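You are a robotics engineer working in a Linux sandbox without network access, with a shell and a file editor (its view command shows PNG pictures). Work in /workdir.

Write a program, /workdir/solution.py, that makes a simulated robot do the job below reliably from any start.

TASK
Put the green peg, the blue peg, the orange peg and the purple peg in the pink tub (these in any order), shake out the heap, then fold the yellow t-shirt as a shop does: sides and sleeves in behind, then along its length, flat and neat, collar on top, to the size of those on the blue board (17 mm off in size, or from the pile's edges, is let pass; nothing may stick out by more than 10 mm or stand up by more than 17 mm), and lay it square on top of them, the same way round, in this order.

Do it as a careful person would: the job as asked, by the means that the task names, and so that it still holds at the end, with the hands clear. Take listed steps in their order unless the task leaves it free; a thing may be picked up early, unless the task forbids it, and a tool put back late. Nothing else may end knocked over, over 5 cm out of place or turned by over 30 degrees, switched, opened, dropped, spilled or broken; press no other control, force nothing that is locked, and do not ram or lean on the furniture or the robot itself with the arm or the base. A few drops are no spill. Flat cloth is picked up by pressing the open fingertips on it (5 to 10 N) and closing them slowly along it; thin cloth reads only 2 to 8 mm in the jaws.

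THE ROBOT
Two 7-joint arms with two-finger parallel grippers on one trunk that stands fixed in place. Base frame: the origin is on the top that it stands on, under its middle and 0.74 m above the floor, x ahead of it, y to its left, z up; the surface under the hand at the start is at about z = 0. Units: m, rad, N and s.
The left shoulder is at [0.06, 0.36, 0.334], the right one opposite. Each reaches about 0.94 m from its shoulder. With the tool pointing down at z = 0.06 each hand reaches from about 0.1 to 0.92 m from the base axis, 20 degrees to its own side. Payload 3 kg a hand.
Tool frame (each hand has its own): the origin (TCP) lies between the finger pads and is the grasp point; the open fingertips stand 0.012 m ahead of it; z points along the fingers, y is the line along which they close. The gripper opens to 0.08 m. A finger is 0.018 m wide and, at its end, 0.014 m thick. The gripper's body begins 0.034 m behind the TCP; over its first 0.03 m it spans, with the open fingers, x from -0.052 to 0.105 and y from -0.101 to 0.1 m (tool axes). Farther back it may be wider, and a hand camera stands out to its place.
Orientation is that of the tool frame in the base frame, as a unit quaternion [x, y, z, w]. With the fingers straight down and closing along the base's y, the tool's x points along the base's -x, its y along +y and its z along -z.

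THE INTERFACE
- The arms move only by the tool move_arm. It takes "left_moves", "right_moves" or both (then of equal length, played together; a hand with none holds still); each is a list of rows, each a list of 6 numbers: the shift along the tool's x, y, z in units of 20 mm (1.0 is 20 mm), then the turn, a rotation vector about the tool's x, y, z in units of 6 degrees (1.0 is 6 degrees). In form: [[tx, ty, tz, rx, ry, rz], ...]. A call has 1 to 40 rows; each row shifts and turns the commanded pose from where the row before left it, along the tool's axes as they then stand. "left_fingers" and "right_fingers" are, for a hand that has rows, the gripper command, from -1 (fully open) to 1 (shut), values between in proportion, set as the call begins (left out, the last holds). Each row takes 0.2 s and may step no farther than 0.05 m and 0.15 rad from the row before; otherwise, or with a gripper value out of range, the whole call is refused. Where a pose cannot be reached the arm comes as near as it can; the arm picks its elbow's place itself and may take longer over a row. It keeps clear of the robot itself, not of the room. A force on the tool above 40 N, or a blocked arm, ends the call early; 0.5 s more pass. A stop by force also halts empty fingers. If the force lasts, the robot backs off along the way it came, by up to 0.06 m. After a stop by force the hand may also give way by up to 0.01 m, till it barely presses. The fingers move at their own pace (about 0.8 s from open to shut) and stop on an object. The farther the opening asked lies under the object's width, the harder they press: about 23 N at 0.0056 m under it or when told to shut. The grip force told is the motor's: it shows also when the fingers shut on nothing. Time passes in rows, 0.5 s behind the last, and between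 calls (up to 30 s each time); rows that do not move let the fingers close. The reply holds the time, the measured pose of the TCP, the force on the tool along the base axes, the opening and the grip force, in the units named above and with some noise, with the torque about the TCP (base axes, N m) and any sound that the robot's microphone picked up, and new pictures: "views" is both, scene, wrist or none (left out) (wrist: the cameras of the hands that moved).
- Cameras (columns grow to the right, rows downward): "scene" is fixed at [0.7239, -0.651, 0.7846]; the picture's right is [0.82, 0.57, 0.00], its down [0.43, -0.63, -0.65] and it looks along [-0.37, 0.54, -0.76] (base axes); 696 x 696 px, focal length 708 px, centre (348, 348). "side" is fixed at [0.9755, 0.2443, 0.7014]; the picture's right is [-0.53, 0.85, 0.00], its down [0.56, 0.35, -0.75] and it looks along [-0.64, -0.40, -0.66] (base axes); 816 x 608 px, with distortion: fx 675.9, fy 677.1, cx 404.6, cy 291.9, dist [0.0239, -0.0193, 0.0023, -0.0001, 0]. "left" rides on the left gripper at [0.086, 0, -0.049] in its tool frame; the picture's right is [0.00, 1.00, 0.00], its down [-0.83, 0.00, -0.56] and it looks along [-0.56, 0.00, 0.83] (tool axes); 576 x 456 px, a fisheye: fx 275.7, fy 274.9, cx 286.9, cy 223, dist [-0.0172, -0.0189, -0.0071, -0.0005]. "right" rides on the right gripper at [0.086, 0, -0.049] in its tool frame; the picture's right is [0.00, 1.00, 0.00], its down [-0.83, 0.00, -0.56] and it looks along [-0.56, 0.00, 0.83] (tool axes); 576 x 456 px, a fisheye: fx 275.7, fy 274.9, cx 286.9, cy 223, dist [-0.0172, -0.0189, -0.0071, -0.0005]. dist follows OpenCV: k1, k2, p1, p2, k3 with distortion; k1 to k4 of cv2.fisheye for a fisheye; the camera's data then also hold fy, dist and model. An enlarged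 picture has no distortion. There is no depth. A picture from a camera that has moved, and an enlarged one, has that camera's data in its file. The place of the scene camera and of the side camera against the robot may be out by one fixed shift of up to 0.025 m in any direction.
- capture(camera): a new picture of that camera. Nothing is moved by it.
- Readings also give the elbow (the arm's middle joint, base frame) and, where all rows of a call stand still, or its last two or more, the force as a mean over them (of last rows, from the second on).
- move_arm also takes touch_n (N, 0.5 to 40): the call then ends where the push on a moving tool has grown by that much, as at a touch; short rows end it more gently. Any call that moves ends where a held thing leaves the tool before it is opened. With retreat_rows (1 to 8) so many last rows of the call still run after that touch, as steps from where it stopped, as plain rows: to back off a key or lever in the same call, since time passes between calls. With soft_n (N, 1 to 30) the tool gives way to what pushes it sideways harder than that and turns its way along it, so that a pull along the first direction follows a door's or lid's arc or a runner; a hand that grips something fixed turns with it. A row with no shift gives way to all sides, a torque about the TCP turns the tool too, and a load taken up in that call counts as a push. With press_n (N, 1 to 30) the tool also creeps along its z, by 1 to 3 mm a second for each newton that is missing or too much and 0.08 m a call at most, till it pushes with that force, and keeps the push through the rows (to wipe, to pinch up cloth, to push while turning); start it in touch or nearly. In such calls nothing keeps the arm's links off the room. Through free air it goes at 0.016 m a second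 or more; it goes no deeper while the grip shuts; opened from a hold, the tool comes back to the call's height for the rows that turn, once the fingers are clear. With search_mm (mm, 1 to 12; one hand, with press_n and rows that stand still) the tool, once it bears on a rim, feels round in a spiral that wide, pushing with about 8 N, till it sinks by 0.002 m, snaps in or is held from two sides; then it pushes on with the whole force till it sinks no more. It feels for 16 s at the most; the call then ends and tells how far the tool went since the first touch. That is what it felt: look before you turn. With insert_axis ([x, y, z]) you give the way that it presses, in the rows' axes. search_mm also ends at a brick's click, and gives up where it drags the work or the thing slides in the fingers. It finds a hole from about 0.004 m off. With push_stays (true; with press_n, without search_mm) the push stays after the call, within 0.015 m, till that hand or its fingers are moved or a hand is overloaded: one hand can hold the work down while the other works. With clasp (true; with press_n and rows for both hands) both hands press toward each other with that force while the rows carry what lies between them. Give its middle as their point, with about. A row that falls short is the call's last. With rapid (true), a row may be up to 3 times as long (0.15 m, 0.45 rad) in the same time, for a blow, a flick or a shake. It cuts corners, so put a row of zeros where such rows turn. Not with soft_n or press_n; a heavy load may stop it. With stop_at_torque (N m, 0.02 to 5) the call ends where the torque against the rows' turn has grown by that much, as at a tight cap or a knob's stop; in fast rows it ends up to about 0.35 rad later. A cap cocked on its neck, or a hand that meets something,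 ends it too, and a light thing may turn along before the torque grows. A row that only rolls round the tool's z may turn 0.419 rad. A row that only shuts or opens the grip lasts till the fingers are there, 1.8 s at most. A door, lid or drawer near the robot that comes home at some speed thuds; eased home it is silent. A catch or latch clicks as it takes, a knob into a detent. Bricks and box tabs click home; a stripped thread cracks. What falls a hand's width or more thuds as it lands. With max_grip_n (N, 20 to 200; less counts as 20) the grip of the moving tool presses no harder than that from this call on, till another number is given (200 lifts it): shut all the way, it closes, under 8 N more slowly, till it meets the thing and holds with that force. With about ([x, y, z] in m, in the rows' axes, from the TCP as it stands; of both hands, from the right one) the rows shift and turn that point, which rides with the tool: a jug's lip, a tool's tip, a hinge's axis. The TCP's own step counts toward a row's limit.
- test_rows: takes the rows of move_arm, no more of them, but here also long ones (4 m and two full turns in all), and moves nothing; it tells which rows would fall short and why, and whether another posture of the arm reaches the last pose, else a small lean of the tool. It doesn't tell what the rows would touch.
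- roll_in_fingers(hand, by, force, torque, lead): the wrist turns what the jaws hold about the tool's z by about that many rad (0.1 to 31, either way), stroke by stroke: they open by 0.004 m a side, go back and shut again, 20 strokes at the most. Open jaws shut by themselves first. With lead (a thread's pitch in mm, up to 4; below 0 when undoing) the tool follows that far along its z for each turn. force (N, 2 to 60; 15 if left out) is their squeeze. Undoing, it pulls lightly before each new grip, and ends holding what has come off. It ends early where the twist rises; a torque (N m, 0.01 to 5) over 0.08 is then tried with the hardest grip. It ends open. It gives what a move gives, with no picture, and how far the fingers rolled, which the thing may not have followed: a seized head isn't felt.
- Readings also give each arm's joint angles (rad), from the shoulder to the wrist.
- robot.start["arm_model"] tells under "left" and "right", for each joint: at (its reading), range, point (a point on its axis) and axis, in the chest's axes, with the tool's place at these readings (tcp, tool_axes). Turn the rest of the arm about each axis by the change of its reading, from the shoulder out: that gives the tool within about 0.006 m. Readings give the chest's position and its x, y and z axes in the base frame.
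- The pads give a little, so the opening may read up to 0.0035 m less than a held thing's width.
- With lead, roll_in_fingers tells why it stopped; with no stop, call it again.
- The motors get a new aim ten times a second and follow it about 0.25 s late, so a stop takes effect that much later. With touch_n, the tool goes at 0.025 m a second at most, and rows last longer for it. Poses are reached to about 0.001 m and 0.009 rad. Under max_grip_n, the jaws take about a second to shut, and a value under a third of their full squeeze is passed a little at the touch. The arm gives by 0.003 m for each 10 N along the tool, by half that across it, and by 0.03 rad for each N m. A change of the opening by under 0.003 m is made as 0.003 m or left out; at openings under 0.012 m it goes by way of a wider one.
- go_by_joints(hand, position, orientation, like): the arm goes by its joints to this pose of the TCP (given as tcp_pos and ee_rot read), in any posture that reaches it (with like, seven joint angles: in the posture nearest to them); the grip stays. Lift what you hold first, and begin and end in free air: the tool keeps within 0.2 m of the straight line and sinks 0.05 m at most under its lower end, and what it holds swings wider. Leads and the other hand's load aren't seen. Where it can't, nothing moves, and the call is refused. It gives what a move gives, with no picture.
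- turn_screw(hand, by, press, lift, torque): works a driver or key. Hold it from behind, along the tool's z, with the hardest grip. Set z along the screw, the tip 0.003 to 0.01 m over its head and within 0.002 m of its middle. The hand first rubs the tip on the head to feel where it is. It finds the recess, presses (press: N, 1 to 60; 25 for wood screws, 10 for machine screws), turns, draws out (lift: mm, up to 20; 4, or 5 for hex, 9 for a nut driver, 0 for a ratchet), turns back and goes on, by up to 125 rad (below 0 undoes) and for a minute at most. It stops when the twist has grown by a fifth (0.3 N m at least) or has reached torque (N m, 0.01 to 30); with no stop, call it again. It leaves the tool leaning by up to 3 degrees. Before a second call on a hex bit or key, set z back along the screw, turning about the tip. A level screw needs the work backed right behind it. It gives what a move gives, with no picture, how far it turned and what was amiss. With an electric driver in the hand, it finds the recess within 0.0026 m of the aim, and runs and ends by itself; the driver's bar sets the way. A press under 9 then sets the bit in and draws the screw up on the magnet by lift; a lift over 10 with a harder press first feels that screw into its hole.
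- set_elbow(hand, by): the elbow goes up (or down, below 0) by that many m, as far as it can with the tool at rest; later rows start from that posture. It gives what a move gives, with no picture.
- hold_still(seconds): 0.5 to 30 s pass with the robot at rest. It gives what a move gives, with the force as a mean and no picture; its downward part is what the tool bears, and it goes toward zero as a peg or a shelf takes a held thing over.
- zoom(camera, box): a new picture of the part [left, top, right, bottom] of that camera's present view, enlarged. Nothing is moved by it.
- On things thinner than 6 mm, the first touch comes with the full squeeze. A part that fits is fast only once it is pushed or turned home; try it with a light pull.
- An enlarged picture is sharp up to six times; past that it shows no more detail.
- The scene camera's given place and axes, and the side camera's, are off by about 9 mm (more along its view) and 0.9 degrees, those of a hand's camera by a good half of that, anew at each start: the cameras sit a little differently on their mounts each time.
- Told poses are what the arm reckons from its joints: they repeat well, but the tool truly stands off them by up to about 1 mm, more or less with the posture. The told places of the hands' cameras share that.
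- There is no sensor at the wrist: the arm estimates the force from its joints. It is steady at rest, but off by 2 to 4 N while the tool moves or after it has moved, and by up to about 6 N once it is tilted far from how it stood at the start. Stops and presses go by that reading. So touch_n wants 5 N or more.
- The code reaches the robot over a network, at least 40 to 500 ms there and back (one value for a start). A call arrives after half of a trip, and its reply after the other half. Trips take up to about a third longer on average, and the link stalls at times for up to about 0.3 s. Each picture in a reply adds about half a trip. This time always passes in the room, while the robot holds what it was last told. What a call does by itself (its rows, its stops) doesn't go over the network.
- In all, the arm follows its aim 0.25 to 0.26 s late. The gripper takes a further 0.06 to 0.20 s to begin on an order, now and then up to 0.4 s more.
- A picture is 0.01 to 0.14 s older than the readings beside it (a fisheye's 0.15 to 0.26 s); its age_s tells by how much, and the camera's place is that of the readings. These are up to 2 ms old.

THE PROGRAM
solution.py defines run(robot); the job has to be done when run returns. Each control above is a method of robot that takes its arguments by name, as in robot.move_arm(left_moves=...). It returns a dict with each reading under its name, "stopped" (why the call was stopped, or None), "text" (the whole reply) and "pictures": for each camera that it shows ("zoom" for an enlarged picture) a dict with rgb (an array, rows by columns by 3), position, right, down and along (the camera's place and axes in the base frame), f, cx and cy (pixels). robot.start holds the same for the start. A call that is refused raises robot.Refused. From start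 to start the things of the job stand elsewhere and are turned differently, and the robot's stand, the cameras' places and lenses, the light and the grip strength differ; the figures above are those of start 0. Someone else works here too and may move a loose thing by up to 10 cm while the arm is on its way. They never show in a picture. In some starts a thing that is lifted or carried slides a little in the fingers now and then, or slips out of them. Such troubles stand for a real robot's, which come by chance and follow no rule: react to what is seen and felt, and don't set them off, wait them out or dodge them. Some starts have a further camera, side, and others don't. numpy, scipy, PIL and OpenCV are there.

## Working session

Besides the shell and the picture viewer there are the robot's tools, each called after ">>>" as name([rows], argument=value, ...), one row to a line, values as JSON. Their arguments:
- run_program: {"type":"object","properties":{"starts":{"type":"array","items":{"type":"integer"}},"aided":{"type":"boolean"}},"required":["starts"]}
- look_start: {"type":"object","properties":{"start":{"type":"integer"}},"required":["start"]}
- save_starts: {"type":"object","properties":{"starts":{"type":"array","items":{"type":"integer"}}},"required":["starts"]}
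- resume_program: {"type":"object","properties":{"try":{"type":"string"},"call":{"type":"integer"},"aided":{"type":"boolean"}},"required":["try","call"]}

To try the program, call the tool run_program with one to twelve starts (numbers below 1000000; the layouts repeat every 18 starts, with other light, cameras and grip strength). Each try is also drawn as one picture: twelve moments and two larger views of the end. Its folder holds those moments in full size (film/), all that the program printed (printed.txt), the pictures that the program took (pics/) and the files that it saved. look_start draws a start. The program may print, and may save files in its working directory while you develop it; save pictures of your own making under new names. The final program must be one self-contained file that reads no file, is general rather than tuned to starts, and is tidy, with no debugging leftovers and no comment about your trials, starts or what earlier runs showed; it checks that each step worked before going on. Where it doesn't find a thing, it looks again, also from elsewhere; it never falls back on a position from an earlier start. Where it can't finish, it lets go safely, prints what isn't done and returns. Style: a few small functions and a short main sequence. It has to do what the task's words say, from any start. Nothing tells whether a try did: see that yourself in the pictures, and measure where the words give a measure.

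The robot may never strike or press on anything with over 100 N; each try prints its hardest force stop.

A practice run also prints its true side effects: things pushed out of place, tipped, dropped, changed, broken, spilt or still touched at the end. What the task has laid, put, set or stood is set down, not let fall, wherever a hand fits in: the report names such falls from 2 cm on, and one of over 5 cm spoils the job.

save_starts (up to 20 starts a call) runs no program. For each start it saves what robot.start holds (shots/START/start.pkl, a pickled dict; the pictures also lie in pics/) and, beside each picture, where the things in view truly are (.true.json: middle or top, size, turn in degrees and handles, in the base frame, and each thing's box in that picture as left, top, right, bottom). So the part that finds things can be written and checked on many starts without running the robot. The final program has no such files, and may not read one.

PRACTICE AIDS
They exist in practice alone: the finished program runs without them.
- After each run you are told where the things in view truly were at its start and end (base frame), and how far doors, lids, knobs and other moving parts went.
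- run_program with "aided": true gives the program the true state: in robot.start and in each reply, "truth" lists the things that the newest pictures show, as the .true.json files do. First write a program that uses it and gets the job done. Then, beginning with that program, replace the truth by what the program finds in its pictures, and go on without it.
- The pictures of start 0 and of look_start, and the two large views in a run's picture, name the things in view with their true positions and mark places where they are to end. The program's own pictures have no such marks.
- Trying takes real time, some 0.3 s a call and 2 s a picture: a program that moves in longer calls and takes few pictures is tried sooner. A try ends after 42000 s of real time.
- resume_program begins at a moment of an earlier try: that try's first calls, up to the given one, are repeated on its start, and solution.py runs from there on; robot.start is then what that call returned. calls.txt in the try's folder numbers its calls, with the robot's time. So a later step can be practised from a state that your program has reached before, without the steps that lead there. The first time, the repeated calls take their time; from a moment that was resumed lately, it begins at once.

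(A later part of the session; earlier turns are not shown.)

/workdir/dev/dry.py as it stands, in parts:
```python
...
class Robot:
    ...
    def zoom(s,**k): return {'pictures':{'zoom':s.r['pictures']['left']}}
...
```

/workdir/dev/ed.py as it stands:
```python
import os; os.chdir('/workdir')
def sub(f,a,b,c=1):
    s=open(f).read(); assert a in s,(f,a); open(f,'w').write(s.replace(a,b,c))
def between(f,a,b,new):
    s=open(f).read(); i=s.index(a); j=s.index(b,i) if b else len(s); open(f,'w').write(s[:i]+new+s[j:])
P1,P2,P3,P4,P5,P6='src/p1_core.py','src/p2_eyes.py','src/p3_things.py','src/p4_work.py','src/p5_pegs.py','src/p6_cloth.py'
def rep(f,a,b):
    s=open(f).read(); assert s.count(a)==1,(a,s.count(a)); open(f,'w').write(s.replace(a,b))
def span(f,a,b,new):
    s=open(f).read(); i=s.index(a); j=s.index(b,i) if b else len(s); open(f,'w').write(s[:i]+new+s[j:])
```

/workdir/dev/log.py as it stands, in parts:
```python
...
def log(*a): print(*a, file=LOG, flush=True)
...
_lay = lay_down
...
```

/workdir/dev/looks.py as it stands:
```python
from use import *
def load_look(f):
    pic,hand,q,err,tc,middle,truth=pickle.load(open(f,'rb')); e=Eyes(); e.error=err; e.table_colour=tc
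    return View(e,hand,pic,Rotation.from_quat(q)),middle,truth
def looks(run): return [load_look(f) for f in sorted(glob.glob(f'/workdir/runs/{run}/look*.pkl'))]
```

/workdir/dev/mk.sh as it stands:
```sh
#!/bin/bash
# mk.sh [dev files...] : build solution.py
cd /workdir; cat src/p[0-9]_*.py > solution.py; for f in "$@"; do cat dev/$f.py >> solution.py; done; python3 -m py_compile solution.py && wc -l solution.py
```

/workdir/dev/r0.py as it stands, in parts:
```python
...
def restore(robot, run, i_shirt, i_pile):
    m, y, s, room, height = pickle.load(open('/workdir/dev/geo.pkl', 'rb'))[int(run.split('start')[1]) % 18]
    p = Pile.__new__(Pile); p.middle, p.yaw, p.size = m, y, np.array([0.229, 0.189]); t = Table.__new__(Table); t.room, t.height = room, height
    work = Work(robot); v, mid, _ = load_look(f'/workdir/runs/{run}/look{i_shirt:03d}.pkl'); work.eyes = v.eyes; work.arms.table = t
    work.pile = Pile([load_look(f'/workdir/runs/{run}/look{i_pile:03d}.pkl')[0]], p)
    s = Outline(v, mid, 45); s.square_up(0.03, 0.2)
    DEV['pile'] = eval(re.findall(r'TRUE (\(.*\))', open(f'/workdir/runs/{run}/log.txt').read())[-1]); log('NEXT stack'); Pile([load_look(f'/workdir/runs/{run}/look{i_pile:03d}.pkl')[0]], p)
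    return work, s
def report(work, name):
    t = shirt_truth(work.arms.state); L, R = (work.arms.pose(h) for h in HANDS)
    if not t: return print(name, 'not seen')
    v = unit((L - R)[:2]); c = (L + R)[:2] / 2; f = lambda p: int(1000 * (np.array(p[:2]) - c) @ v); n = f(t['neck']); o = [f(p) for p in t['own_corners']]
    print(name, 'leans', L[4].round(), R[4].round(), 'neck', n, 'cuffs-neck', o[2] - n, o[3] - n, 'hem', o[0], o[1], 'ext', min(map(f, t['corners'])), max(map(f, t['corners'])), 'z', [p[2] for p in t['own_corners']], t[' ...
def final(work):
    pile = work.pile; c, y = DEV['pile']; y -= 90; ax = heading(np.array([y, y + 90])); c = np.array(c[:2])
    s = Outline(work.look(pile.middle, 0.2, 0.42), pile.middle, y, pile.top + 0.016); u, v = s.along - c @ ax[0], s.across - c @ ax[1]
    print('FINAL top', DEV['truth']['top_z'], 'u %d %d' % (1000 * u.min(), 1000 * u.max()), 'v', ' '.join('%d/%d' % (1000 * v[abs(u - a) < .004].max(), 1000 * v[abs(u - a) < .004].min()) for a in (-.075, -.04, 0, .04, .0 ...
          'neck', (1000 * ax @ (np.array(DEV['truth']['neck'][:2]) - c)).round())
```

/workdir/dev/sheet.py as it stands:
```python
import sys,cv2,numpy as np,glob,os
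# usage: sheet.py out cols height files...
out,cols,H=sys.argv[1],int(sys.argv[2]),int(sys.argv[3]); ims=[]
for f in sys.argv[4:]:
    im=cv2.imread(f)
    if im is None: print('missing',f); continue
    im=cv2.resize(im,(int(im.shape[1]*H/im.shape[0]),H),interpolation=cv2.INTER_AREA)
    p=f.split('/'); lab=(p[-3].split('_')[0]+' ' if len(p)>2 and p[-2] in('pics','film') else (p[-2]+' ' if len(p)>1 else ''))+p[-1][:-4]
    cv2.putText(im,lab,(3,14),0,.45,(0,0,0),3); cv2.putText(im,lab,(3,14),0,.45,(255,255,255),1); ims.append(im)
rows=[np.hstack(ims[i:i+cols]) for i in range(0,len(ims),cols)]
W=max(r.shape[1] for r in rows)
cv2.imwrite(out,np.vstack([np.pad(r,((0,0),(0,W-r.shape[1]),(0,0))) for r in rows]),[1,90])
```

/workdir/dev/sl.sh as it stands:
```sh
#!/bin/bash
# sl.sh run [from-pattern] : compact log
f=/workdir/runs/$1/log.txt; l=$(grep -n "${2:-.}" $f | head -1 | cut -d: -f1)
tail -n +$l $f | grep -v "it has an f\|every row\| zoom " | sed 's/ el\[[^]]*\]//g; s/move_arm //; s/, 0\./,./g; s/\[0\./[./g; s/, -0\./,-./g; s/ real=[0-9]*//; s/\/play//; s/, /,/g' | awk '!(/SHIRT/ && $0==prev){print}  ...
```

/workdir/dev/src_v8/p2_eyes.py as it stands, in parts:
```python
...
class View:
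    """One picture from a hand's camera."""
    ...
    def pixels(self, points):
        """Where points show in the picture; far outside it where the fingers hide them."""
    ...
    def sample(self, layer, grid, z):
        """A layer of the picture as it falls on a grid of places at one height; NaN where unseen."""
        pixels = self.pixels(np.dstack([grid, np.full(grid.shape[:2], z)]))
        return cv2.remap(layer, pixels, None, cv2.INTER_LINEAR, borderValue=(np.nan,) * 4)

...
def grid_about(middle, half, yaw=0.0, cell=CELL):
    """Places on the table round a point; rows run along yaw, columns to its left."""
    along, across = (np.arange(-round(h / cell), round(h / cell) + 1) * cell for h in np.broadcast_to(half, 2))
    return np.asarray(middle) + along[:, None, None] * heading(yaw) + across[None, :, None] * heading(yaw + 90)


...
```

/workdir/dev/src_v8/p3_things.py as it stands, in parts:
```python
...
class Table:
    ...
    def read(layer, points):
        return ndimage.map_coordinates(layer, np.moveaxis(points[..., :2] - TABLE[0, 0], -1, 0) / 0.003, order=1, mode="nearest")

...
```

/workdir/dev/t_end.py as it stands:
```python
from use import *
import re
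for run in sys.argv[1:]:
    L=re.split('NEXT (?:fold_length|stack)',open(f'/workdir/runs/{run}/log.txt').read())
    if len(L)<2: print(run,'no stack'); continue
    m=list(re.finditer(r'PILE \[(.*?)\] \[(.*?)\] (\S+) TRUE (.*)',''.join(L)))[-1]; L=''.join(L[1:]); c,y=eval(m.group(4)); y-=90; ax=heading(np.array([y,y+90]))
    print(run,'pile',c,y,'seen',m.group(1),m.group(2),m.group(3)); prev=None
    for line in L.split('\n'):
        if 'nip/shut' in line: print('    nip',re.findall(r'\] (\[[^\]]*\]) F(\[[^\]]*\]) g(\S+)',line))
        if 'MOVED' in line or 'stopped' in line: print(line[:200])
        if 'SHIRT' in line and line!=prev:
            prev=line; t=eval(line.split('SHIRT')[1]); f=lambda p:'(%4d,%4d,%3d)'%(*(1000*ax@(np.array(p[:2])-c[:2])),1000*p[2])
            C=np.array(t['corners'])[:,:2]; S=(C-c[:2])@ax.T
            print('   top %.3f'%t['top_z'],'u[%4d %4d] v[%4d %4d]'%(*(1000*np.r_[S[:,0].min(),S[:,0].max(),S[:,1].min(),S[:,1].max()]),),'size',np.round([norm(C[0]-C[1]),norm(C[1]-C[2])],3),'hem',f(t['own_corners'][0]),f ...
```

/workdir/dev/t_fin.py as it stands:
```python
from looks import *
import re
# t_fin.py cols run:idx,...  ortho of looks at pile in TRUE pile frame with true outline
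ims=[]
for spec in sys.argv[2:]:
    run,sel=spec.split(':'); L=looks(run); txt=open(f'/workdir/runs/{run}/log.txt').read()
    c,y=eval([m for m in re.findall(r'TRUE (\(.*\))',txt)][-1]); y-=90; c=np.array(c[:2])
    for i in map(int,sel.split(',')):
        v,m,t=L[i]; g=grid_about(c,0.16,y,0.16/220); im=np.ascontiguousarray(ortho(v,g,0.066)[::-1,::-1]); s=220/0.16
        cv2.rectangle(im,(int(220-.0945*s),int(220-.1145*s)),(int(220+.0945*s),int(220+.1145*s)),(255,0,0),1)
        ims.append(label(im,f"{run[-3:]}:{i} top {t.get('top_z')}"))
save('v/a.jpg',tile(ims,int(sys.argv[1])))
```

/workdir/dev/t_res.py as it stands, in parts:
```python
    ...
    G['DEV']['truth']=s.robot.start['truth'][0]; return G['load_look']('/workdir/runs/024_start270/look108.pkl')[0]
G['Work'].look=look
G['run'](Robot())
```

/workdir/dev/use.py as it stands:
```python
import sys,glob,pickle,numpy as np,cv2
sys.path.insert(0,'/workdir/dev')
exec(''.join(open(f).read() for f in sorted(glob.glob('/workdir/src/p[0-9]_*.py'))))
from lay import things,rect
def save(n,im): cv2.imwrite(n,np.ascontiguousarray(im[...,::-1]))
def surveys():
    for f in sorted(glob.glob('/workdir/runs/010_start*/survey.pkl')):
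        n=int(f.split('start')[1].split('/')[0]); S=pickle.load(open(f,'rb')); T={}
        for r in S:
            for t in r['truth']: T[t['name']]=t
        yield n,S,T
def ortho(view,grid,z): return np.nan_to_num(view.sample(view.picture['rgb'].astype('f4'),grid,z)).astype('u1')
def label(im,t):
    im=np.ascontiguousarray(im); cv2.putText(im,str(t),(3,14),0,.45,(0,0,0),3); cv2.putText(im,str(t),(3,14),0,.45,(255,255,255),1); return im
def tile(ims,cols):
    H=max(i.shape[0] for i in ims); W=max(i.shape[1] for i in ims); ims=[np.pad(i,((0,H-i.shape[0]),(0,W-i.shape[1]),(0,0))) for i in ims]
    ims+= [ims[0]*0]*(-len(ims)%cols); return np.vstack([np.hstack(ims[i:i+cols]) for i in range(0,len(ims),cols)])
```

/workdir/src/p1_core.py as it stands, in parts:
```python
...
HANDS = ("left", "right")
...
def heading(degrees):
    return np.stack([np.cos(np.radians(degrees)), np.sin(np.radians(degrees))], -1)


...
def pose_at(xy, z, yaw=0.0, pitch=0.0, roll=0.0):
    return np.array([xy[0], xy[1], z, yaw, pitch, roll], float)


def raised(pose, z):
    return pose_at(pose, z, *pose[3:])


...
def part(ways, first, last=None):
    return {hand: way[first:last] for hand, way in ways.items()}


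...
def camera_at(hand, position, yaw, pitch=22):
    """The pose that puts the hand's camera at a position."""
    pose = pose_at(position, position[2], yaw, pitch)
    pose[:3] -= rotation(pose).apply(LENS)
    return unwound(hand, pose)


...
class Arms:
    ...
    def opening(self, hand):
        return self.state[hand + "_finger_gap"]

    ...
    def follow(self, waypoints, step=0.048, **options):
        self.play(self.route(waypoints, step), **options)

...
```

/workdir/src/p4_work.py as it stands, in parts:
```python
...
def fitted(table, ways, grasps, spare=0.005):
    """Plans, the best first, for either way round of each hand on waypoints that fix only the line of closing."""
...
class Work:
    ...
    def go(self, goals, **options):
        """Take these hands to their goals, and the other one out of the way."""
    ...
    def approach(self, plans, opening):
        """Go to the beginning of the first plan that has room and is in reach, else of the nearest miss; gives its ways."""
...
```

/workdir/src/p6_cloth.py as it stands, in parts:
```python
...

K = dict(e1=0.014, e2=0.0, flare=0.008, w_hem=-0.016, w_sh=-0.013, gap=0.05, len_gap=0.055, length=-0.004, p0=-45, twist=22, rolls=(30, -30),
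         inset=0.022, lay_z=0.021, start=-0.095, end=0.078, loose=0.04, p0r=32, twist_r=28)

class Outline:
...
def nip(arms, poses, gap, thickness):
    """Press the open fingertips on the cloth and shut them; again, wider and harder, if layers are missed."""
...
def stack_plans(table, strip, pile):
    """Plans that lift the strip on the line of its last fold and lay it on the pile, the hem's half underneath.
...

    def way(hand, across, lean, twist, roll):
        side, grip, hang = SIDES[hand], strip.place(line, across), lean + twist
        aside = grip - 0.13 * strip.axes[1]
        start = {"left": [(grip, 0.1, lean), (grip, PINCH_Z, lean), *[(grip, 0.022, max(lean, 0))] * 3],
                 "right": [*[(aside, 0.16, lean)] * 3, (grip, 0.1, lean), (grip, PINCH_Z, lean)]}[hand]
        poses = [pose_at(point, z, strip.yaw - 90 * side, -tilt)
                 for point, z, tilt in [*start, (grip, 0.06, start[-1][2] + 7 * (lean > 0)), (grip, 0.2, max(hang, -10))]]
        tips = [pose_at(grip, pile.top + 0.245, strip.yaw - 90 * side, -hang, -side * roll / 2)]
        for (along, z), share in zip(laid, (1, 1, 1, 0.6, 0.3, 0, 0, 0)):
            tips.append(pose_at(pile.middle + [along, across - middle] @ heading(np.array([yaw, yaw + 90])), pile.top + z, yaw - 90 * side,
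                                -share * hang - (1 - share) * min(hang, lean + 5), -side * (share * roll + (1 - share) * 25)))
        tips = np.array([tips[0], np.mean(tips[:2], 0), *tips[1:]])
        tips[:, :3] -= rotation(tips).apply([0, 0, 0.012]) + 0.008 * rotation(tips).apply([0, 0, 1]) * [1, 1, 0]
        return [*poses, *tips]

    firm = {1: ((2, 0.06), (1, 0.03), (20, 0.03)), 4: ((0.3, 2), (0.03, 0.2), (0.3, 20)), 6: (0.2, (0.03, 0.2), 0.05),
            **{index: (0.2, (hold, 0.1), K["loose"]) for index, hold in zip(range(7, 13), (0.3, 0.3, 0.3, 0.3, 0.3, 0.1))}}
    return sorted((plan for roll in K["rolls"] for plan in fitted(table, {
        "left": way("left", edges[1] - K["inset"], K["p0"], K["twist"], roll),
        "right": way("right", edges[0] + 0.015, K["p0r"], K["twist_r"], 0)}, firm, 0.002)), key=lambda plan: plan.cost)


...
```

```bash
cd /workdir/dev; python3 t_end.py 025_start270 | tail -3 | cut -c1-200; python3 t_fin.py 2 024_start270:-2 025_start270:-1; ./sl.sh 025_start270 PLAN | cut -c1-900 | head -4; cd ..; R=runs/025_start270; ls $R/pics | tail -12 | tr '\n' ' '
```

```text
   top 0.320 u[-183  -55] v[-363 -219] size [0.084 0.145] hem ( -91,-330,106) (-137,-241,101) cuff (-104,-305,166) (-136,-280,203) neck (-135,-311,110)
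   top 0.325 u[-166  -68] v[ -98   79] size [0.071 0.158] hem ( -80, -57,109) (-118,  47,109) cuff ( -78, -14,170) (-106,   9,210) neck (-117, -15,118)
   top 0.092 u[ -89  108] v[-112   79] size [0.146 0.195] hem ( -80, -56, 57) ( -91,  47, 60) cuff ( -35, -22, 62) (  -8,   5, 76) neck (-100, -16, 51)
   PLAN #1 lack 0.000 cost 12 cpu 0.0
       left [[.338,.002,.1,-41,41,0],[.338,.002,.012,-41,44,0],[.338,.002,.022,-41,-7,0],[.338,.002,.022,-41,-9,0],[.338,.002,.022,-41,-12,0],[.338,.002,.06,-41,-8,0],[.338,.002,.2,-41,8,0],[.344,.004,.308,-41,10,-16],[.256,.12,.308,-44,10,-29],[.168,.235,.307,-53,12,-58],[.168,.235,.267,-53,11,-62],[.2,.266,.217,-51,11,-50],[.235,.293,.167,-47,22,-30],[.268,.321,.116,-45,20,-29],[.299,.347,.081,-42,19,-31],[.328,.374,.081,-42,17,-31],[.328,.374,.17,-43,16,-30]]
       right [[.531,-.164,.16,139,-37,0],[.531,-.164,.16,139,-37,0],[.531,-.164,.16,139,-29,0],[.433,-.079,.1,139,-27,0],[.433,-.079,.012,139,-24,0],[.433,-.079,.06,139,-30,0],[.433,-.079,.2,139,-60,0],[.446,-.09,.303,139,-60,0],[.351,.019,.303,136,-60,0],[.256,.128,.303,133,-60,0],[.256,.128,.263,133,-60,0],[.288,.158,.213,133,-60,-1],[.322,.192,.164,133,-51,9],[.355,.226,.115,132,-48,16],[.384,.257,.082,129,-44,22],[.413,.284,.082,130,-44,23],[.413,.284,.171,131,-44,24]]
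3 nip/follow t=272.0  | l6 [.3386,.0005,.0188] [-41,44,0] F[-0.8,3.5,13.4] g0.0546 0.4
137_left.json 137_left.png 137_right.json 137_right.png 137_scene.json 137_scene.png 140_left.json 140_left.png 140_right.json 140_right.png 141_zoom.json 141_zoom.png 
```

View /workdir/dev/v/a.jpg

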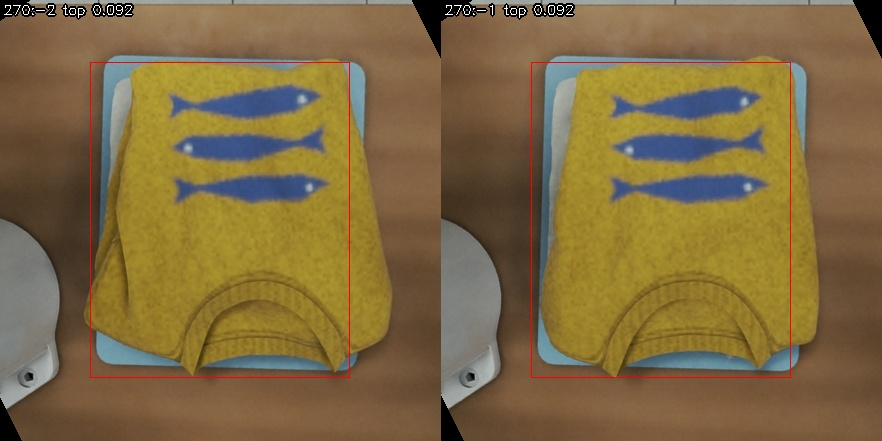

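```bash
cd /workdir
cat > /tmp/e.py <<'E'
from ed import *
rep(P6,'twist=22, rolls','twist=35, out_l=0.024, out_r=0.006, rolls')
rep(P6,'inset=0.022,','inset=0.045,')
rep(P6,'def way(hand, across, lean, twist, roll):','def way(hand, across, lean, twist, roll, out):')
rep(P6,'tips = [pose_at(grip, pile.top + 0.245,','tips = [pose_at(grip + out * strip.axes[1], pile.top + 0.245,')
rep(P6,'[along, across - middle] @','[along, across + out - middle] @')
rep(P6,'K["twist"], roll),','K["twist"], roll, K["out_l"]),')
rep(P6,'K["twist_r"], 0)}','K["twist_r"], 0, K["out_r"])}')
E
PYTHONPATH=dev python3 /tmp/e.py; cd dev; export OMP_NUM_THREADS=1; for o in "inset=0.035" "inset=0.045" "inset=0.055"; do echo $o; python3 t_d2.py $o 0 4 9 13 11 | cut -c1-220; done
```

```text
inset=0.035
 0 lack 0.000 cost   21 t  2 Lhead  1/49 Lo p0 -43 mid 10 21(-16/-11/67) 21(-16/-12/66) 31(-2/-10/59) 18(0/-24/34) 17(1/-26/29) 18(3/-26/29)  Ro 23 36/0 27/9 20/22
 4 lack 0.000 cost   23 t  2 Lbody  34/50 Lo p0 -43 mid 11 38(-2/-6/-17) 40(-5/-3/-21) 34(-9/-12/-40) 7(8/-35/-5) 12(7/-31/15) 16(9/-29/31)  Ro 23 35/3 52/12 21/21
 9 lack 0.000 cost   43 t  3 Lreach 44/53 Lo p0 -43 mid 11 13(-26/-12/71) 13(-27/-12/70) 27(-8/-10/64) 19(0/-24/41) 18(1/-25/31) 19(4/-25/29)  Ro 23 36/0 26/11 20/22
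13 lack 0.003 cost   90 t  7 apart  41/64 Lo p0 -43 mid 13 31(-3/-12/3) 29(-5/-14/-6) 19(-11/-26/-20) -18(0/-62/33) 2(-21/-32/51) -3(6/-47/30)  Ro 23 37/-2 50/-19 36/10
11 lack 0.003 cost   96 t  5 apart  39/55 Lo p0 -43 mid 11 30(-4/-12/7) 28(-7/-14/-1) 21(-16/-24/-16) -18(2/-62/35) -4(-11/-44/42) -3(6/-47/28)  Ro 23 37/0 45/-9 37/18
inset=0.045
 0 lack 0.000 cost   19 t  3 apart  1/46 Lo p0 -43 mid 14 23(-11/-12/65) 24(-12/-11/62) 31(-2/-10/55) 19(0/-23/31) 20(0/-22/28) 24(4/-20/27)  Ro 23 36/0 27/9 20/22
 4 lack 0.000 cost   29 t  1 apart  1/43 Lo p0 -42 mid 15 31(-2/-10/21) 23(-7/-18/18) 16(-10/-24/21) 13(-3/-29/28) 20(0/-22/31) 22(3/-21/30)  Ro 23 36/4 32/4 22/20
 9 lack 0.000 cost   37 t  3 apart  1/51 Lo p0 -43 mid 15 15(-22/-12/70) 15(-22/-12/70) 29(-5/-10/62) 21(0/-21/41) 21(1/-22/32) 21(4/-22/29)  Ro 23 36/1 27/10 21/19
13 lack 0.002 cost  115 t  5 apart  36/51 Lo p0 -42 mid 21 29(-3/-12/6) 14(0/-27/8) 1(-2/-40/9) -20(2/-63/45) -2(0/-45/42) 0(6/-44/38)  Ri 42 34/-25 24/-15 23/10
11 lack 0.001 cost   55 t  5 apart  41/55 Lo p0 -42 mid 15 32(0/-10/3) 31(-3/-11/-3) 21(-1/-21/-22) -14(7/-58/24) -8(13/-53/26) 0(8/-45/29)  Ro 23 26/-3 49/-36 39/-3
inset=0.055
 0 lack 0.000 cost   22 t  2 apart  1/45 Lo p0 -41 mid 18 26(-6/-11/59) 26(-6/-11/64) 26(-4/-13/47) 21(0/-20/32) 22(1/-20/29) 24(4/-18/30)  Ro 23 36/0 27/9 20/22
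 4 lack 0.001 cost   33 t  2 apart  1/44 Lo p0 -41 mid 19 30(0/-10/24) 23(-6/-16/19) 18(-11/-21/20) 13(-1/-27/25) 19(1/-22/26) 23(5/-19/27)  Ro 23 36/4 34/2 24/18
 9 lack 0.000 cost   38 t  4 apart  1/48 Lo p0 -41 mid 19 17(-18/-14/56) 17(-18/-14/57) 28(-3/-11/60) 22(0/-19/41) 22(3/-19/32) 22(6/-20/30)  Ro 23 36/2 27/16 21/21
13 lack 0.001 cost  125 t  4 apart  34/49 Lo p0 -41 mid 25 25(-4/-15/13) 9(-4/-30/18) 1(-8/-38/18) -18(1/-59/51) -1(0/-42/41) 4(3/-37/38)  Ri 42 34/-22 28/-8 24/13
11 lack 0.002 cost  102 t  4 apart  36/50 Lo p0 -41 mid 23 29(-2/-12/11) 18(-1/-23/9) 4(-3/-37/13) -12(2/-55/33) -3(-2/-44/45) 2(3/-40/35)  Ri 42 34/-24 30/-26 22/12
```

```bash
cd /workdir && cat >> dev/r0.py <<'E'
def stereo(work):
    pile = work.pile; ax = heading(np.array([pile.yaw, pile.yaw + 90])); arms = work.arms
    for k, du in enumerate((-0.07, 0.07)):
        yaw = pile.yaw - 60; pose = camera_at('right', np.r_[pile.middle + du * ax[0] - 0.02 * ax[1], 0.33], yaw)
        if k == 0: work.go({'right': pose}, views='wrist')
        else: arms.follow({'right': [pose, pose]}, views='wrist')
        view = work.eyes.view(arms.state, 'right'); rim = view.pixels(np.c_[pile.middle + 0.17 * heading(np.arange(0, 360, 15)), np.full(24, 0.05)]); rim = rim[rim[:, 0] > 0]
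        box = [*np.floor(rim.min(0)).astype(int).tolist(), *np.ceil(rim.max(0)).astype(int).tolist()]
        v = View(work.eyes, 'right', work.robot.zoom(camera='right', box=box)["pictures"]["zoom"], view.tool)
        pickle.dump((v.picture, v.hand, v.tool.as_quat(), work.eyes.error, work.eyes.table_colour, pile.middle, DEV.get('truth')), open(f"st{DEV['n']:03d}.pkl", 'wb'))
def grab(work, strip):
    arms, gap = work.arms, K["len_gap"]
    ways = work.approach(stack_plans(work.table, strip, work.pile), gap); DEV['shots'] = False
    nip(arms, {"left": ways["left"][1].copy()}, gap, 0.004)
    arms.follow(part(ways, 2, 4))
    nip(arms, {"right": ways["right"][4].copy()}, gap, 0.004); DEV['shots'] = True
    print('grips', arms.opening('left'), arms.opening('right'))
    return ways
E
cat > dev/r2.py <<'E'
def MAIN(robot):
    work, strip = restore(robot, '024_start270', 92, 94); arms = work.arms
    ways = grab(work, strip)
    DEV['snap'] = 1; arms.follow(part(ways, 5, 8), step=0.04); report(work, 'hang')
    for dz, pitch in ((0, 22), (0.02, 22), (0.035, 22), (0, 10)):
        W = {h: ways[h][7].copy() for h in HANDS}; W['left'][2] += dz; W['left'][4] = pitch
        DEV['snap'] = 1; arms.follow({h: [W[h]] * 3 for h in HANDS}); report(work, f'dz {dz}')
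    DEV['snap'] = 1; arms.follow(part(ways, 7, 10), step=0.04); report(work, 'over')
    _lay(arms, part(ways, 10), 0.02)
    final(work); stereo(work)
E
dev/mk.sh log r0 r2 && OMP_NUM_THREADS=1 python3 dev/t_res.py; cat src/p2_eyes.py | sed -n 1,90p
```

```text
1353 solution.py
grips 0.005 0.005
hang leans 10.0 -60.0 neck 266 cuffs-neck 16 41 hem 225 369 ext 178 387 z [0.063, 0.061, 0.071, 0.07] 0.051
dz 0 leans 22.0 -60.0 neck 266 cuffs-neck 16 41 hem 225 369 ext 178 387 z [0.063, 0.061, 0.071, 0.07] 0.051
dz 0.02 leans 22.0 -60.0 neck 266 cuffs-neck 16 41 hem 225 369 ext 178 387 z [0.063, 0.061, 0.071, 0.07] 0.051
dz 0.035 leans 22.0 -60.0 neck 266 cuffs-neck 16 41 hem 225 369 ext 178 387 z [0.063, 0.061, 0.071, 0.07] 0.051
dz 0 leans 10.0 -60.0 neck 266 cuffs-neck 16 41 hem 225 369 ext 178 387 z [0.063, 0.061, 0.071, 0.07] 0.051
over leans 13.0 -60.0 neck -22 cuffs-neck 25 51 hem -60 82 ext -107 101 z [0.063, 0.061, 0.071, 0.07] 0.051
FINAL top 0.092 u -110 115 v 96/-121 90/-121 82/-113 74/-105 64/-93 neck [-103.  -30.]
STOP 17 AttributeError("'Robot' object has no attribute 'zoom'") ['stereo', 'call']
calls 17 real 3


# ---------------------------------------------------------------- seeing

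CELL = 0.002
# Each colour as a range of directions (degrees) and of distances from the table's own colour, in log chroma.
COLOURS = {"table": (0, 360, 0, 0.17), "yellow": (80, 135, 0.2, 9), "green": (140, 195, 0.25, 9),
           "orange": (15, 78, 0.19, 9), "blue": (195, 255, 0.6, 9), "purple": (258, 310, 0.3, 9),
           "pink": (262, 325, 0.24, 0.8), "board": (200, 240, 0.56, 0.9), "white": (205, 250, 0.3, 0.55)}


class View:
    """One picture from a hand's camera."""

    def __init__(self, eyes, hand, picture, tool):
        self.eyes, self.hand, self.picture, self.tool = eyes, hand, picture, tool
        light = np.log(cv2.GaussianBlur(picture["rgb"].astype("f4"), (0, 0), 0.7) + 8)
        self.grey, chroma = light.mean(2), -np.diff(light, axis=2)
        if hand not in eyes.table_colour:
            wood = chroma[(chroma.min(2) > 0.12) & (np.ptp(chroma, axis=2) < 0.3)]
            eyes.table_colour[hand] = np.median(wood, 0)
        self.chroma, self.sampled = (chroma - eyes.table_colour[hand]).astype("f4"), None

    def mount(self, error=None):
        """The camera's place and axes, put right by the error of its mount."""
        error = self.eyes.error[self.hand] if error is None else error
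        axes = np.array([self.picture[name] for name in ("right", "down", "along")])
        return (self.picture["position"] + self.tool.apply(error[:3]),
                Rotation.from_rotvec(self.tool.apply(error[3:])).apply(axes))

    def pixels(self, points):
        """Where points show in the picture; far outside it where the fingers hide them."""
        position, axes = self.mount()
        x, y, z = np.moveaxis((points - position) @ axes.T, -1, 0)
        scale, picture = 1 / np.maximum(z, 1e-3), self.picture
        if "dist" in picture:
            angle = np.arctan2(np.hypot(x, y), z)
            scale = angle * np.polyval([*picture["dist"][::-1], 1], angle ** 2) / (np.hypot(x, y) + 1e-9)
        pixels = np.stack([picture["cx"] + picture["f"] * scale * x,
                           picture["cy"] + picture.get("fy", picture["f"]) * scale * y], -1)
        return np.where(((y < 0.27 * z) & (z > 0.55 * np.hypot(x, y)))[..., None], pixels, -99).astype("f4")

    def sample(self, layer, grid, z):
        """A layer of the picture as it falls on a grid of places at one height; NaN where unseen."""
        pixels = self.pixels(np.dstack([grid, np.full(grid.shape[:2], z)]))
        return cv2.remap(layer, pixels, None, cv2.INTER_LINEAR, borderValue=(np.nan,) * 4)

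    def shows(self, grid, z, *colours):
        """1 where one of the colours shows on the grid, 0 where none does, NaN where unseen."""
        key = grid.shape, *grid[0, :2].ravel(), z, *self.eyes.error[self.hand]
        if not self.sampled or self.sampled[0] != key:
            chroma = self.sample(self.chroma, grid, z)
            self.sampled = key, bearing(chroma) % 360, norm(chroma)
        _, hue, strength = self.sampled
        found = [(hue >= a) & (hue <= b) & (strength >= low) & (strength < high)
                 for a, b, low, high in map(COLOURS.get, colours)]
        return np.where(np.isnan(strength), np.nan, np.any(found, 0))


def grid_about(middle, half, yaw=0.0, cell=CELL):
    """Places on the table round a point; rows run along yaw, columns to its left."""
    along, across = (np.arange(-round(h / cell), round(h / cell) + 1) * cell for h in np.broadcast_to(half, 2))
    return np.asarray(middle) + along[:, None, None] * heading(yaw) + across[None, :, None] * heading(yaw + 90)


TABLE = grid_about([0.5, 0], [0.62, 1.0], cell=0.003)


def disc(radius):
    return cv2.getStructuringElement(cv2.MORPH_ELLIPSE, (2 * radius + 1,) * 2)


def opened(mask, radius):
    return cv2.morphologyEx(mask.astype("u1"), cv2.MORPH_OPEN, disc(radius)) > 0


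def closed(mask, radius):
    return cv2.morphologyEx(mask.astype("u1"), cv2.MORPH_CLOSE, disc(radius)) > 0


def blobs(mask, least=1):
    """The connected parts of a mask with at least so many cells, the largest first."""
    count, labels, stats, _ = cv2.connectedComponentsWithStats(mask.astype("u1"))
    return [labels == i for i in sorted(range(1, count), key=lambda i: -stats[i, 4]) if stats[i, 4] >= least]


def box_round(points):
    """The smallest rectangle round points: middle, (length, width), and the bearing of its length."""
    middle, size, yaw = cv2.minAreaRect(points.astype("f4"))
    return np.array(middle), np.array(sorted(size)[::-1]), yaw if size[0] >= size[1] else yaw + 90
```

>>> resume_program(try="024_start270", call=94, aided=true)

```text
start 270: the program ran to its end; ended at 309 s after 21 calls; force stops 0; side effects: none; picture: runs/026_start270/film.png
truly, at the start (base frame, m): green peg middle [0.622, 0.008, 0.009], turned 157.0 degrees; tub top [0.553, -0.319, 0.004], turned 114.0 degrees; blue peg middle [0.556, 0.096, 0.009], turned 135.0 degrees; orange peg middle [0.479, 0.177, 0.009], turned 149.0 degrees; purple peg middle [0.545, -0.037, 0.009], turned -84.0 degrees; yellow t-shirt middle [0.464, -0.528, 0.032], its own corners (two of the hem, then the upper outer ends) [[0.522, -0.473, 0.001], [0.471, -0.526, 0.001], [0.362, -0.484, 0.001], [0.555, -0.551, 0.001]], the middle of its top edge [0.385, -0.565, 0.005], 21% lying open; pink tub middle [0.553, -0.319, 0.028], turned 114.0 degrees; folded white t-shirt middle [0.262, 0.258, 0.039], turned 135.0 degrees; folded red t-shirt middle [0.264, 0.258, 0.018], turned 132.0 degrees
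truly, at the end (base frame, m): green peg middle [0.536, -0.308, 0.013], turned 70.0 degrees; tub top [0.553, -0.319, 0.004], turned 114.0 degrees; blue peg middle [0.566, -0.329, 0.013], turned 68.0 degrees; orange peg middle [0.543, -0.339, 0.03], turned 159.0 degrees; purple peg middle [0.56, -0.306, 0.03], turned -21.0 degrees; yellow t-shirt middle [0.272, 0.258, 0.064], its own corners (two of the hem, then the upper outer ends) [[0.254, 0.136, 0.052], [0.181, 0.226, 0.07], [0.258, 0.227, 0.057], [0.219, 0.211, 0.066]], the middle of its top edge [0.198, 0.179, 0.056], 28% lying open; folded white t-shirt middle [0.262, 0.258, 0.039], turned 135.0 degrees; folded red t-shirt middle [0.264, 0.258, 0.018], turned 132.0 degrees; laundry board middle [0.266, 0.258, 0.004], turned 133.0 degrees
grips 0.006 0.0046
hang leans 9.0 -60.0 neck -2 cuffs-neck -2 32 hem -44 43 ext -81 86 z [0.106, 0.109, 0.184, 0.179] 0.113
dz 0 leans 22.0 -60.0 neck 1 cuffs-neck 0 28 hem -49 56 ext -80 89 z [0.107, 0.109, 0.181, 0.17] 0.114
dz 0.02 leans 22.0 -60.0 neck 27 cuffs-neck -13 12 hem -34 72 ext -61 103 z [0.107, 0.126, 0.193, 0.175] 0.123
dz 0.035 leans 22.0 -60.0 neck 45 cuffs-neck -24 -8 hem -33 72 ext -63 106 z [0.108, 0.14, 0.207, 0.167] 0.135
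dz 0 leans 10.0 -60.0 neck -1 cuffs-neck -5 4 hem -71 42 ext -87 80 z [0.106, 0.11, 0.186, 0.149] 0.113
over leans 13.0 -60.0 neck 8 cuffs-neck -8 2 hem -66 47 ext -84 105 z [0.105, 0.109, 0.185, 0.151] 0.117
FINAL top 0.088 u -110 119 v 88/-115 88/-123 84/-113 84/-95 82/-85 neck [-101.  -11.]
STOP 21 Refused('-15 is not a number from 0 to 456') ['stereo', 'call', 'call', '_answer']
calls 21 real 839
```

```bash
cd /workdir/dev; python3 t_end.py 026_start270 | tail -1 | cut -c1-200; python3 t_fin.py 2 025_start270:-1 026_start270:-1; ./sl.sh 026_start270 PLAN | cut -c1-300 | grep -v SHIRT | sed -n 4,30p
```

```text
   top 0.088 u[ -99  111] v[-123   87] size [0.161 0.193] hem ( -91, -80, 52) ( -79,  34, 70) cuff ( -24, -19, 57) ( -63,  -2, 66) neck (-101, -10, 56)
3 grab/nip/follow t=269.6  | l6 [.346,-.0059,.0187] [-41,43,0] F[-0.5,1.8,11.3] g0.0546 0.5
4 grab/nip/shut t=272.6  | l3 [.3465,-.0066,.0189] [-41,43,0] F[1.8,1.9,12.3] g0.0063 24.1
5 grab/follow t=275.4  | l10 [.3439,-.0035,.0202] [-40,-12,0] F[1.0,.3,4.4] g0.006 23.0 | r10 [.4325,-.0791,.0993] [139,-28,0] F[-0.3,-2.0,-2.9] g0.0554 0.0
6 grab/nip/follow t=277.2  | r6 [.4327,-.0788,.0166] [140,-24,0] F[-2.1,-.9,-.2] g0.0554 0.1
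7 grab/nip/shut t=280.1  | r3 [.4332,-.0791,.0165] [140,-24,0] F[-1.8,-.8,1.5] g0.0046 30.7
8 follow t=282.6  | l9 [.3318,.0127,.3068] [-41,9,-16] F[3.3,-2.4,-.6] g0.006 23.2 | r9 [.4391,-.0856,.3028] [140,-60,0] F[-6.0,-.3,-2.9] g0.0045 29.7
9 follow t=284.2  | l4 [.3342,.0123,.3093] [-41,22,-17] F[3.5,-3.1,.9] g0.006 22.5 | r4 [.4418,-.0871,.3034] [138,-60,1] F[-7.0,-.1,-2.9] g0.0044 30.1
10 follow t=285.6  | l3 [.3328,.0132,.3279] [-41,22,-16] F[3.0,-3.6,-.3] g0.006 22.3 | r3 [.4411,-.0862,.3027] [140,-60,-1] F[-6.6,-.3,-2.1] g0.0044 30.1
11 follow t=286.9  | l3 [.3335,.0128,.3433] [-41,22,-17] F[3.1,-2.5,-.5] g0.006 22.8 | r3 [.4415,-.0864,.3037] [139,-60,0] F[-6.6,-.1,-1.5] g0.0044 29.8
12 follow t=288.5  | l4 [.3334,.0127,.3089] [-41,10,-16] F[2.9,-2.8,-.8] g0.006 22.9 | r4 [.4411,-.0871,.302] [140,-60,0] F[-6.4,-.7,-2.1] g0.0044 30.1
13 follow t=291.7  | l12 [.1576,.2454,.3045] [-60,13,-64] F[4.5,-2.4,.5] g0.0057 22.3 | r12 [.253,.1329,.3033] [133,-60,1] F[-2.9,-2.3,-1.3] g0.0044 30.2
14 lay_down/follow t=294.9  | l12 [.2899,.3567,.0814] [-42,20,-28] F[1.2,-.1,1.7] g0.0056 22.0 | r12 [.3832,.2603,.0825] [129,-44,22] F[-2.6,-3.9,-1.9] g0.0043 29.6
15 lay_down/follow t=297.6  | l10 [.3175,.3846,.1711] [-42,18,-28] F[2.6,.3,-.2] g0.0196 0.1 | r10 [.4082,.2883,.1699] [131,-44,24] F[-3.4,-3.9,-2.8] g0.0204 0.1
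16 look/go/travel t=304.4  | l31 [.3009,.6591,.3209] [0,0,0] F[.0,-.3,-1.5] g0.0196 0.0 | r31 [.3513,.2287,.3431] [-18,22,0] F[-2.0,-1.5,-1.3] g0.0204 0.0
18 stereo/go/travel t=306.8  | l7 [.3003,.6594,.3196] [0,0,0] F[1.0,-.1,-.3] g0.0196 0.1 | r7 [.2849,.1778,.2527] [-17,22,0] F[.3,-2.8,-1.6] g0.0204 0.0
20 stereo/follow t=308.7  | r4 [.3877,.2742,.2521] [-17,22,0] F[-2.3,-3.6,-3.0] g0.0204 0.1
Traceback (most recent call last):
  File "solution.py",line 1299,in run
    try: (MAIN or _run)(Spy(robot))
         ~~~~~~~~~~~~~~^^^^^^^^^^^^
  File "solution.py",line 1353,in MAIN
    final(work); stereo(work)
                 ~~~~~~^^^^^^
  File "solution.py",line 1334,in stereo
    v = View(work.eyes,'right',work.robot.zoom(camera='right',box=box)["pictures"]["zoom"],view.tool)
                                 ~~~~~~~~~~~~~~~^^^^^^^^^^^^^^^^^^^^^^^^^
  File "solution.py",line 1247,in call
```

View /workdir/dev/v/a.jpg

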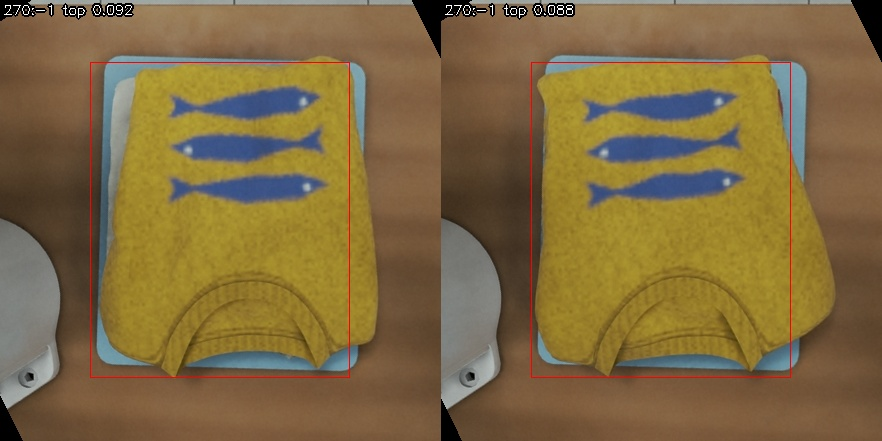

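```bash
cd /workdir
cat > /tmp/e.py <<'E'
from ed import *
rep(P4,'''        rim = rim[rim[:, 0] > 0]
''','''        rim = rim[rim[:, 0] > -99].clip(0, view.grey.shape[::-1])
''')
rep('dev/r0.py','rim = rim[rim[:, 0] > 0]','rim = rim[rim[:, 0] > -99].clip(0, view.grey.shape[::-1])')
rep(P6,'out_l=0.024, out_r=0.006,','out_l=0.022, out_r=0.007, ahead_r=-0.005,')
rep(P6,'def way(hand, across, lean, twist, roll, out):','def way(hand, across, lean, twist, roll, out, ahead=0):')
rep(P6,'[along, across + out - middle] @','[along + ahead * (1 - share), across + out - middle] @')
rep(P6,'0, K["out_r"])}','0, K["out_r"], K["ahead_r"])}')
E
PYTHONPATH=dev python3 /tmp/e.py
cat > dev/r3.py <<'E'
def pats(work, spots, depth, opening=0.07, turn=0):
    pile = work.pile; ax = heading(np.array([pile.yaw, pile.yaw + 90])); z = pile.top + 0.012 + depth
    way = [pose_at(pile.middle + np.array([u, v]) @ ax, h, pile.yaw + turn) for u, v in spots for h in (0.112, z, z, 0.112)]
    plans = fitted(work.table, {'right': way}, {i + j: (0.3, 0.1, 2) for i in range(1, len(way), 4) for j in (0, 1)})
    ways = work.approach(plans, opening)
    work.arms.follow({h: [*w[1:], raised(w[-1], 0.16)] for h, w in ways.items()}, step=0.03)
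def MAIN(robot):
    work, strip = restore(robot, '024_start270', 92, 94); arms = work.arms
    ways = grab(work, strip)
    DEV['snap'] = 1; arms.follow(part(ways, 5, 10), step=0.04); report(work, 'over')
    _lay(arms, part(ways, 10), 0.02)
    final(work); stereo(work)
    pats(work, [(0.095, -0.025), (0.095, 0.025), (0.065, 0.025), (0.065, -0.025), (0.02, 0), (-0.025, 0)], 0.006)
    stereo(work); final(work)
E
dev/mk.sh log r0 r3 && sed -i "s/^G\['Work'\].look=look/G['Work'].look=look; G['stereo']=lambda w:None/" dev/t_res.py && OMP_NUM_THREADS=1 python3 dev/t_res.py
```

```text
1357 solution.py
grips 0.005 0.005
over leans 13.0 -60.0 neck -21 cuffs-neck 25 51 hem -60 83 ext -107 101 z [0.063, 0.061, 0.071, 0.07] 0.051
FINAL top 0.092 u -110 115 v 96/-121 90/-121 82/-113 74/-105 64/-93 neck [-103.  -30.]
FINAL top 0.092 u -110 115 v 96/-121 90/-121 82/-113 74/-105 64/-93 neck [-103.  -30.]
calls 14 real 3
```

>>> resume_program(try="024_start270", call=94, aided=true)

```text
start 270: the program ran to its end; ended at 328 s after 27 calls; force stops 0; side effects: none; picture: runs/027_start270/film.png
truly, at the start (base frame, m): green peg middle [0.622, 0.008, 0.009], turned 157.0 degrees; tub top [0.553, -0.319, 0.004], turned 114.0 degrees; blue peg middle [0.556, 0.096, 0.009], turned 135.0 degrees; orange peg middle [0.479, 0.177, 0.009], turned 149.0 degrees; purple peg middle [0.545, -0.037, 0.009], turned -84.0 degrees; yellow t-shirt middle [0.464, -0.528, 0.032], its own corners (two of the hem, then the upper outer ends) [[0.522, -0.473, 0.001], [0.471, -0.526, 0.001], [0.362, -0.484, 0.001], [0.555, -0.551, 0.001]], the middle of its top edge [0.385, -0.565, 0.005], 21% lying open; pink tub middle [0.553, -0.319, 0.028], turned 114.0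 degrees; folded white t-shirt middle [0.262, 0.258, 0.039], turned 135.0 degrees; folded red t-shirt middle [0.264, 0.258, 0.018], turned 132.0 degrees
truly, at the end (base frame, m): green peg middle [0.536, -0.308, 0.013], turned 70.0 degrees; tub top [0.553, -0.319, 0.004], turned 114.0 degrees; blue peg middle [0.566, -0.329, 0.013], turned 68.0 degrees; orange peg middle [0.543, -0.339, 0.03], turned 159.0 degrees; purple peg middle [0.56, -0.306, 0.03], turned -21.0 degrees; yellow t-shirt middle [0.269, 0.265, 0.062], its own corners (two of the hem, then the upper outer ends) [[0.239, 0.159, 0.053], [0.159, 0.228, 0.058], [0.255, 0.237, 0.059], [0.234, 0.265, 0.069]], the middle of its top edge [0.193, 0.185, 0.051], 28% lying open; pink tub middle [0.553, -0.319, 0.028], turned 114.0 degrees
grips 0.0062 0.006
over leans 13.0 -60.0 neck 14 cuffs-neck -6 25 hem -39 59 ext -71 95 z [0.107, 0.11, 0.175, 0.205] 0.116
FINAL top 0.091 u -114 115 v 96/-101 96/-101 90/-97 86/-93 80/-87 neck [-103.   -4.]
FINAL top 0.083 u -112 119 v 96/-101 98/-101 94/-97 90/-91 86/-89 neck [-100.   -3.]
calls 27 real 807
```

```bash
cd /workdir/dev; cat > t_st.py <<'E'
from looks import *
import re
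def hmap(run,i):
    F=sorted(glob.glob(f'/workdir/runs/{run}/st*.pkl')); A,B=(load_look(f)[0] for f in F[2*i:2*i+2]); t=load_look(F[2*i])[2]
    c,y=eval(re.findall(r'TRUE (\(.*\))',open(f'/workdir/runs/{run}/log.txt').read())[-1]); y-=90; c=np.array(c[:2])
    g=grid_about(c,0.15,y,0.001); Z=np.arange(0.0,0.105,0.001); S=[]
    hp=lambda v:(lambda a:cv2.GaussianBlur(a,(0,0),1.5)-cv2.GaussianBlur(a,(0,0),8))(v.grey.astype('f4')); a,b=hp(A),hp(B); bl=lambda x:cv2.GaussianBlur(x,(0,0),4)
    for z in Z:
        p,q=np.nan_to_num(A.sample(a,g,z)),np.nan_to_num(B.sample(b,g,z)); S.append(bl(p*q)/np.sqrt(bl(p*p)*bl(q*q)+1e-12))
    S=np.array(S); H=Z[S.argmax(0)]; H=ndimage.median_filter(H,7); return H,S.max(0),g,t,A
ims=[]
for spec in sys.argv[1:]:
    run,sel=spec.split(':')
    for i in map(int,sel.split(',')):
        H,Q,g,t,A=hmap(run,i); im=cv2.applyColorMap((np.clip((H-0.05)/0.045,0,1)*255).astype('u1'),cv2.COLORMAP_JET)[...,::-1].copy(); im[Q<0.4]=60
        im=cv2.resize(np.ascontiguousarray(im[::-1,::-1]),(450,450),interpolation=cv2.INTER_NEAREST); cv2.rectangle(im,(int(225-94.5*1.5),int(225-114.5*1.5)),(int(225+94.5*1.5),int(225+114.5*1.5)),(255,255,255),1)
        ims.append(label(im,f"{run[:3]}:{i} top {t.get('top_z')}")); core=H[45:256,70:231]; print(run,i,'pct 5/50/95/99.5',np.percentile(core,[5,50,95,99.5]),'table',np.median(H[100:200,:15]))
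        print((H[260:39:-20,230:69:-20]*1000).round().astype(int))
save('v/b.jpg',tile(ims,3))
E
python3 t_st.py 027_start270:0,1; python3 t_end.py 027_start270 | tail -3 | cut -c1-200; python3 t_fin.py 2 027_start270:0,1; python3 sheet.py v/c.jpg 1 440 v/a.jpg v/b.jpg
```

```text
027_start270 0 pct 5/50/95/99.5 [0.009 0.081 0.096 0.104] table 0.009000000000000001
[[ 61   3  97  97  97  98 100  69  35]
 [ 63  73  76  78  13   8  85  87  46]
 [ 79  81  78  80  21  78  84  86  79]
 [ 79  29  81  83  28  79  86  87 102]
 [ 82  84  82  86  86  86  91  91  69]
 [ 85  84  84  89  92  94  95  85  86]
 [ 89  86  86  93  95   0  84  80 101]
 [ 87  84   0  90  88  83  74  76  81]
 [ 87  86  77  82  50  45  71  75  80]
 [ 83  70  76  41  61  61  27  73  75]
 [ 23  69  66  59  58  57  63   0   0]
 [ 46  80  61  23  18  15  73  91  92]]
027_start270 1 pct 5/50/95/99.5 [0.028  0.074  0.0895 0.104 ] table 0.005
[[ 63  30  99  98  97  99  70  69  22]
 [  4  72  73  75  70  72  74  73  50]
 [ 78  75  75  77  70  71  73  72  67]
 [ 84  77  76  75  23  72  73  75  98]
 [ 90  77  73  77  81  78  75  78 104]
 [ 97  73  76  82  86  83  78  78  77]
 [ 94  73  77  84  86  81  63  73  95]
 [ 94  76  76  79  82  79  70  73  79]
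 [ 83  78  74  77  49  39  70  73  80]
 [ 82  78  73  70  58  59  20  71  74]
 [ 81  75  67  58  57  59   0  67  11]
 [ 39  79  63  18  14  15  79  91  86]]
   top 0.321 u[-161  -57] v[ -83   86] size [0.172 0.08 ] hem ( -89, -48,107) (-120,  54,110) cuff ( -85,   0,175) (-114,  33,205) neck (-125,   9,116)
   top 0.091 u[ -94  108] v[-101   92] size [0.153 0.194] hem ( -84, -53, 53) ( -95,  50, 56) cuff ( -22,  -9, 60) ( -19,  22, 80) neck (-103,  -4, 51)
   top 0.083 u[ -89  114] v[ -98   91] size [0.159 0.196] hem ( -86, -53, 53) ( -94,  51, 58) cuff ( -19,  -9, 59) ( -14,  24, 69) neck (-100,  -2, 51)
```

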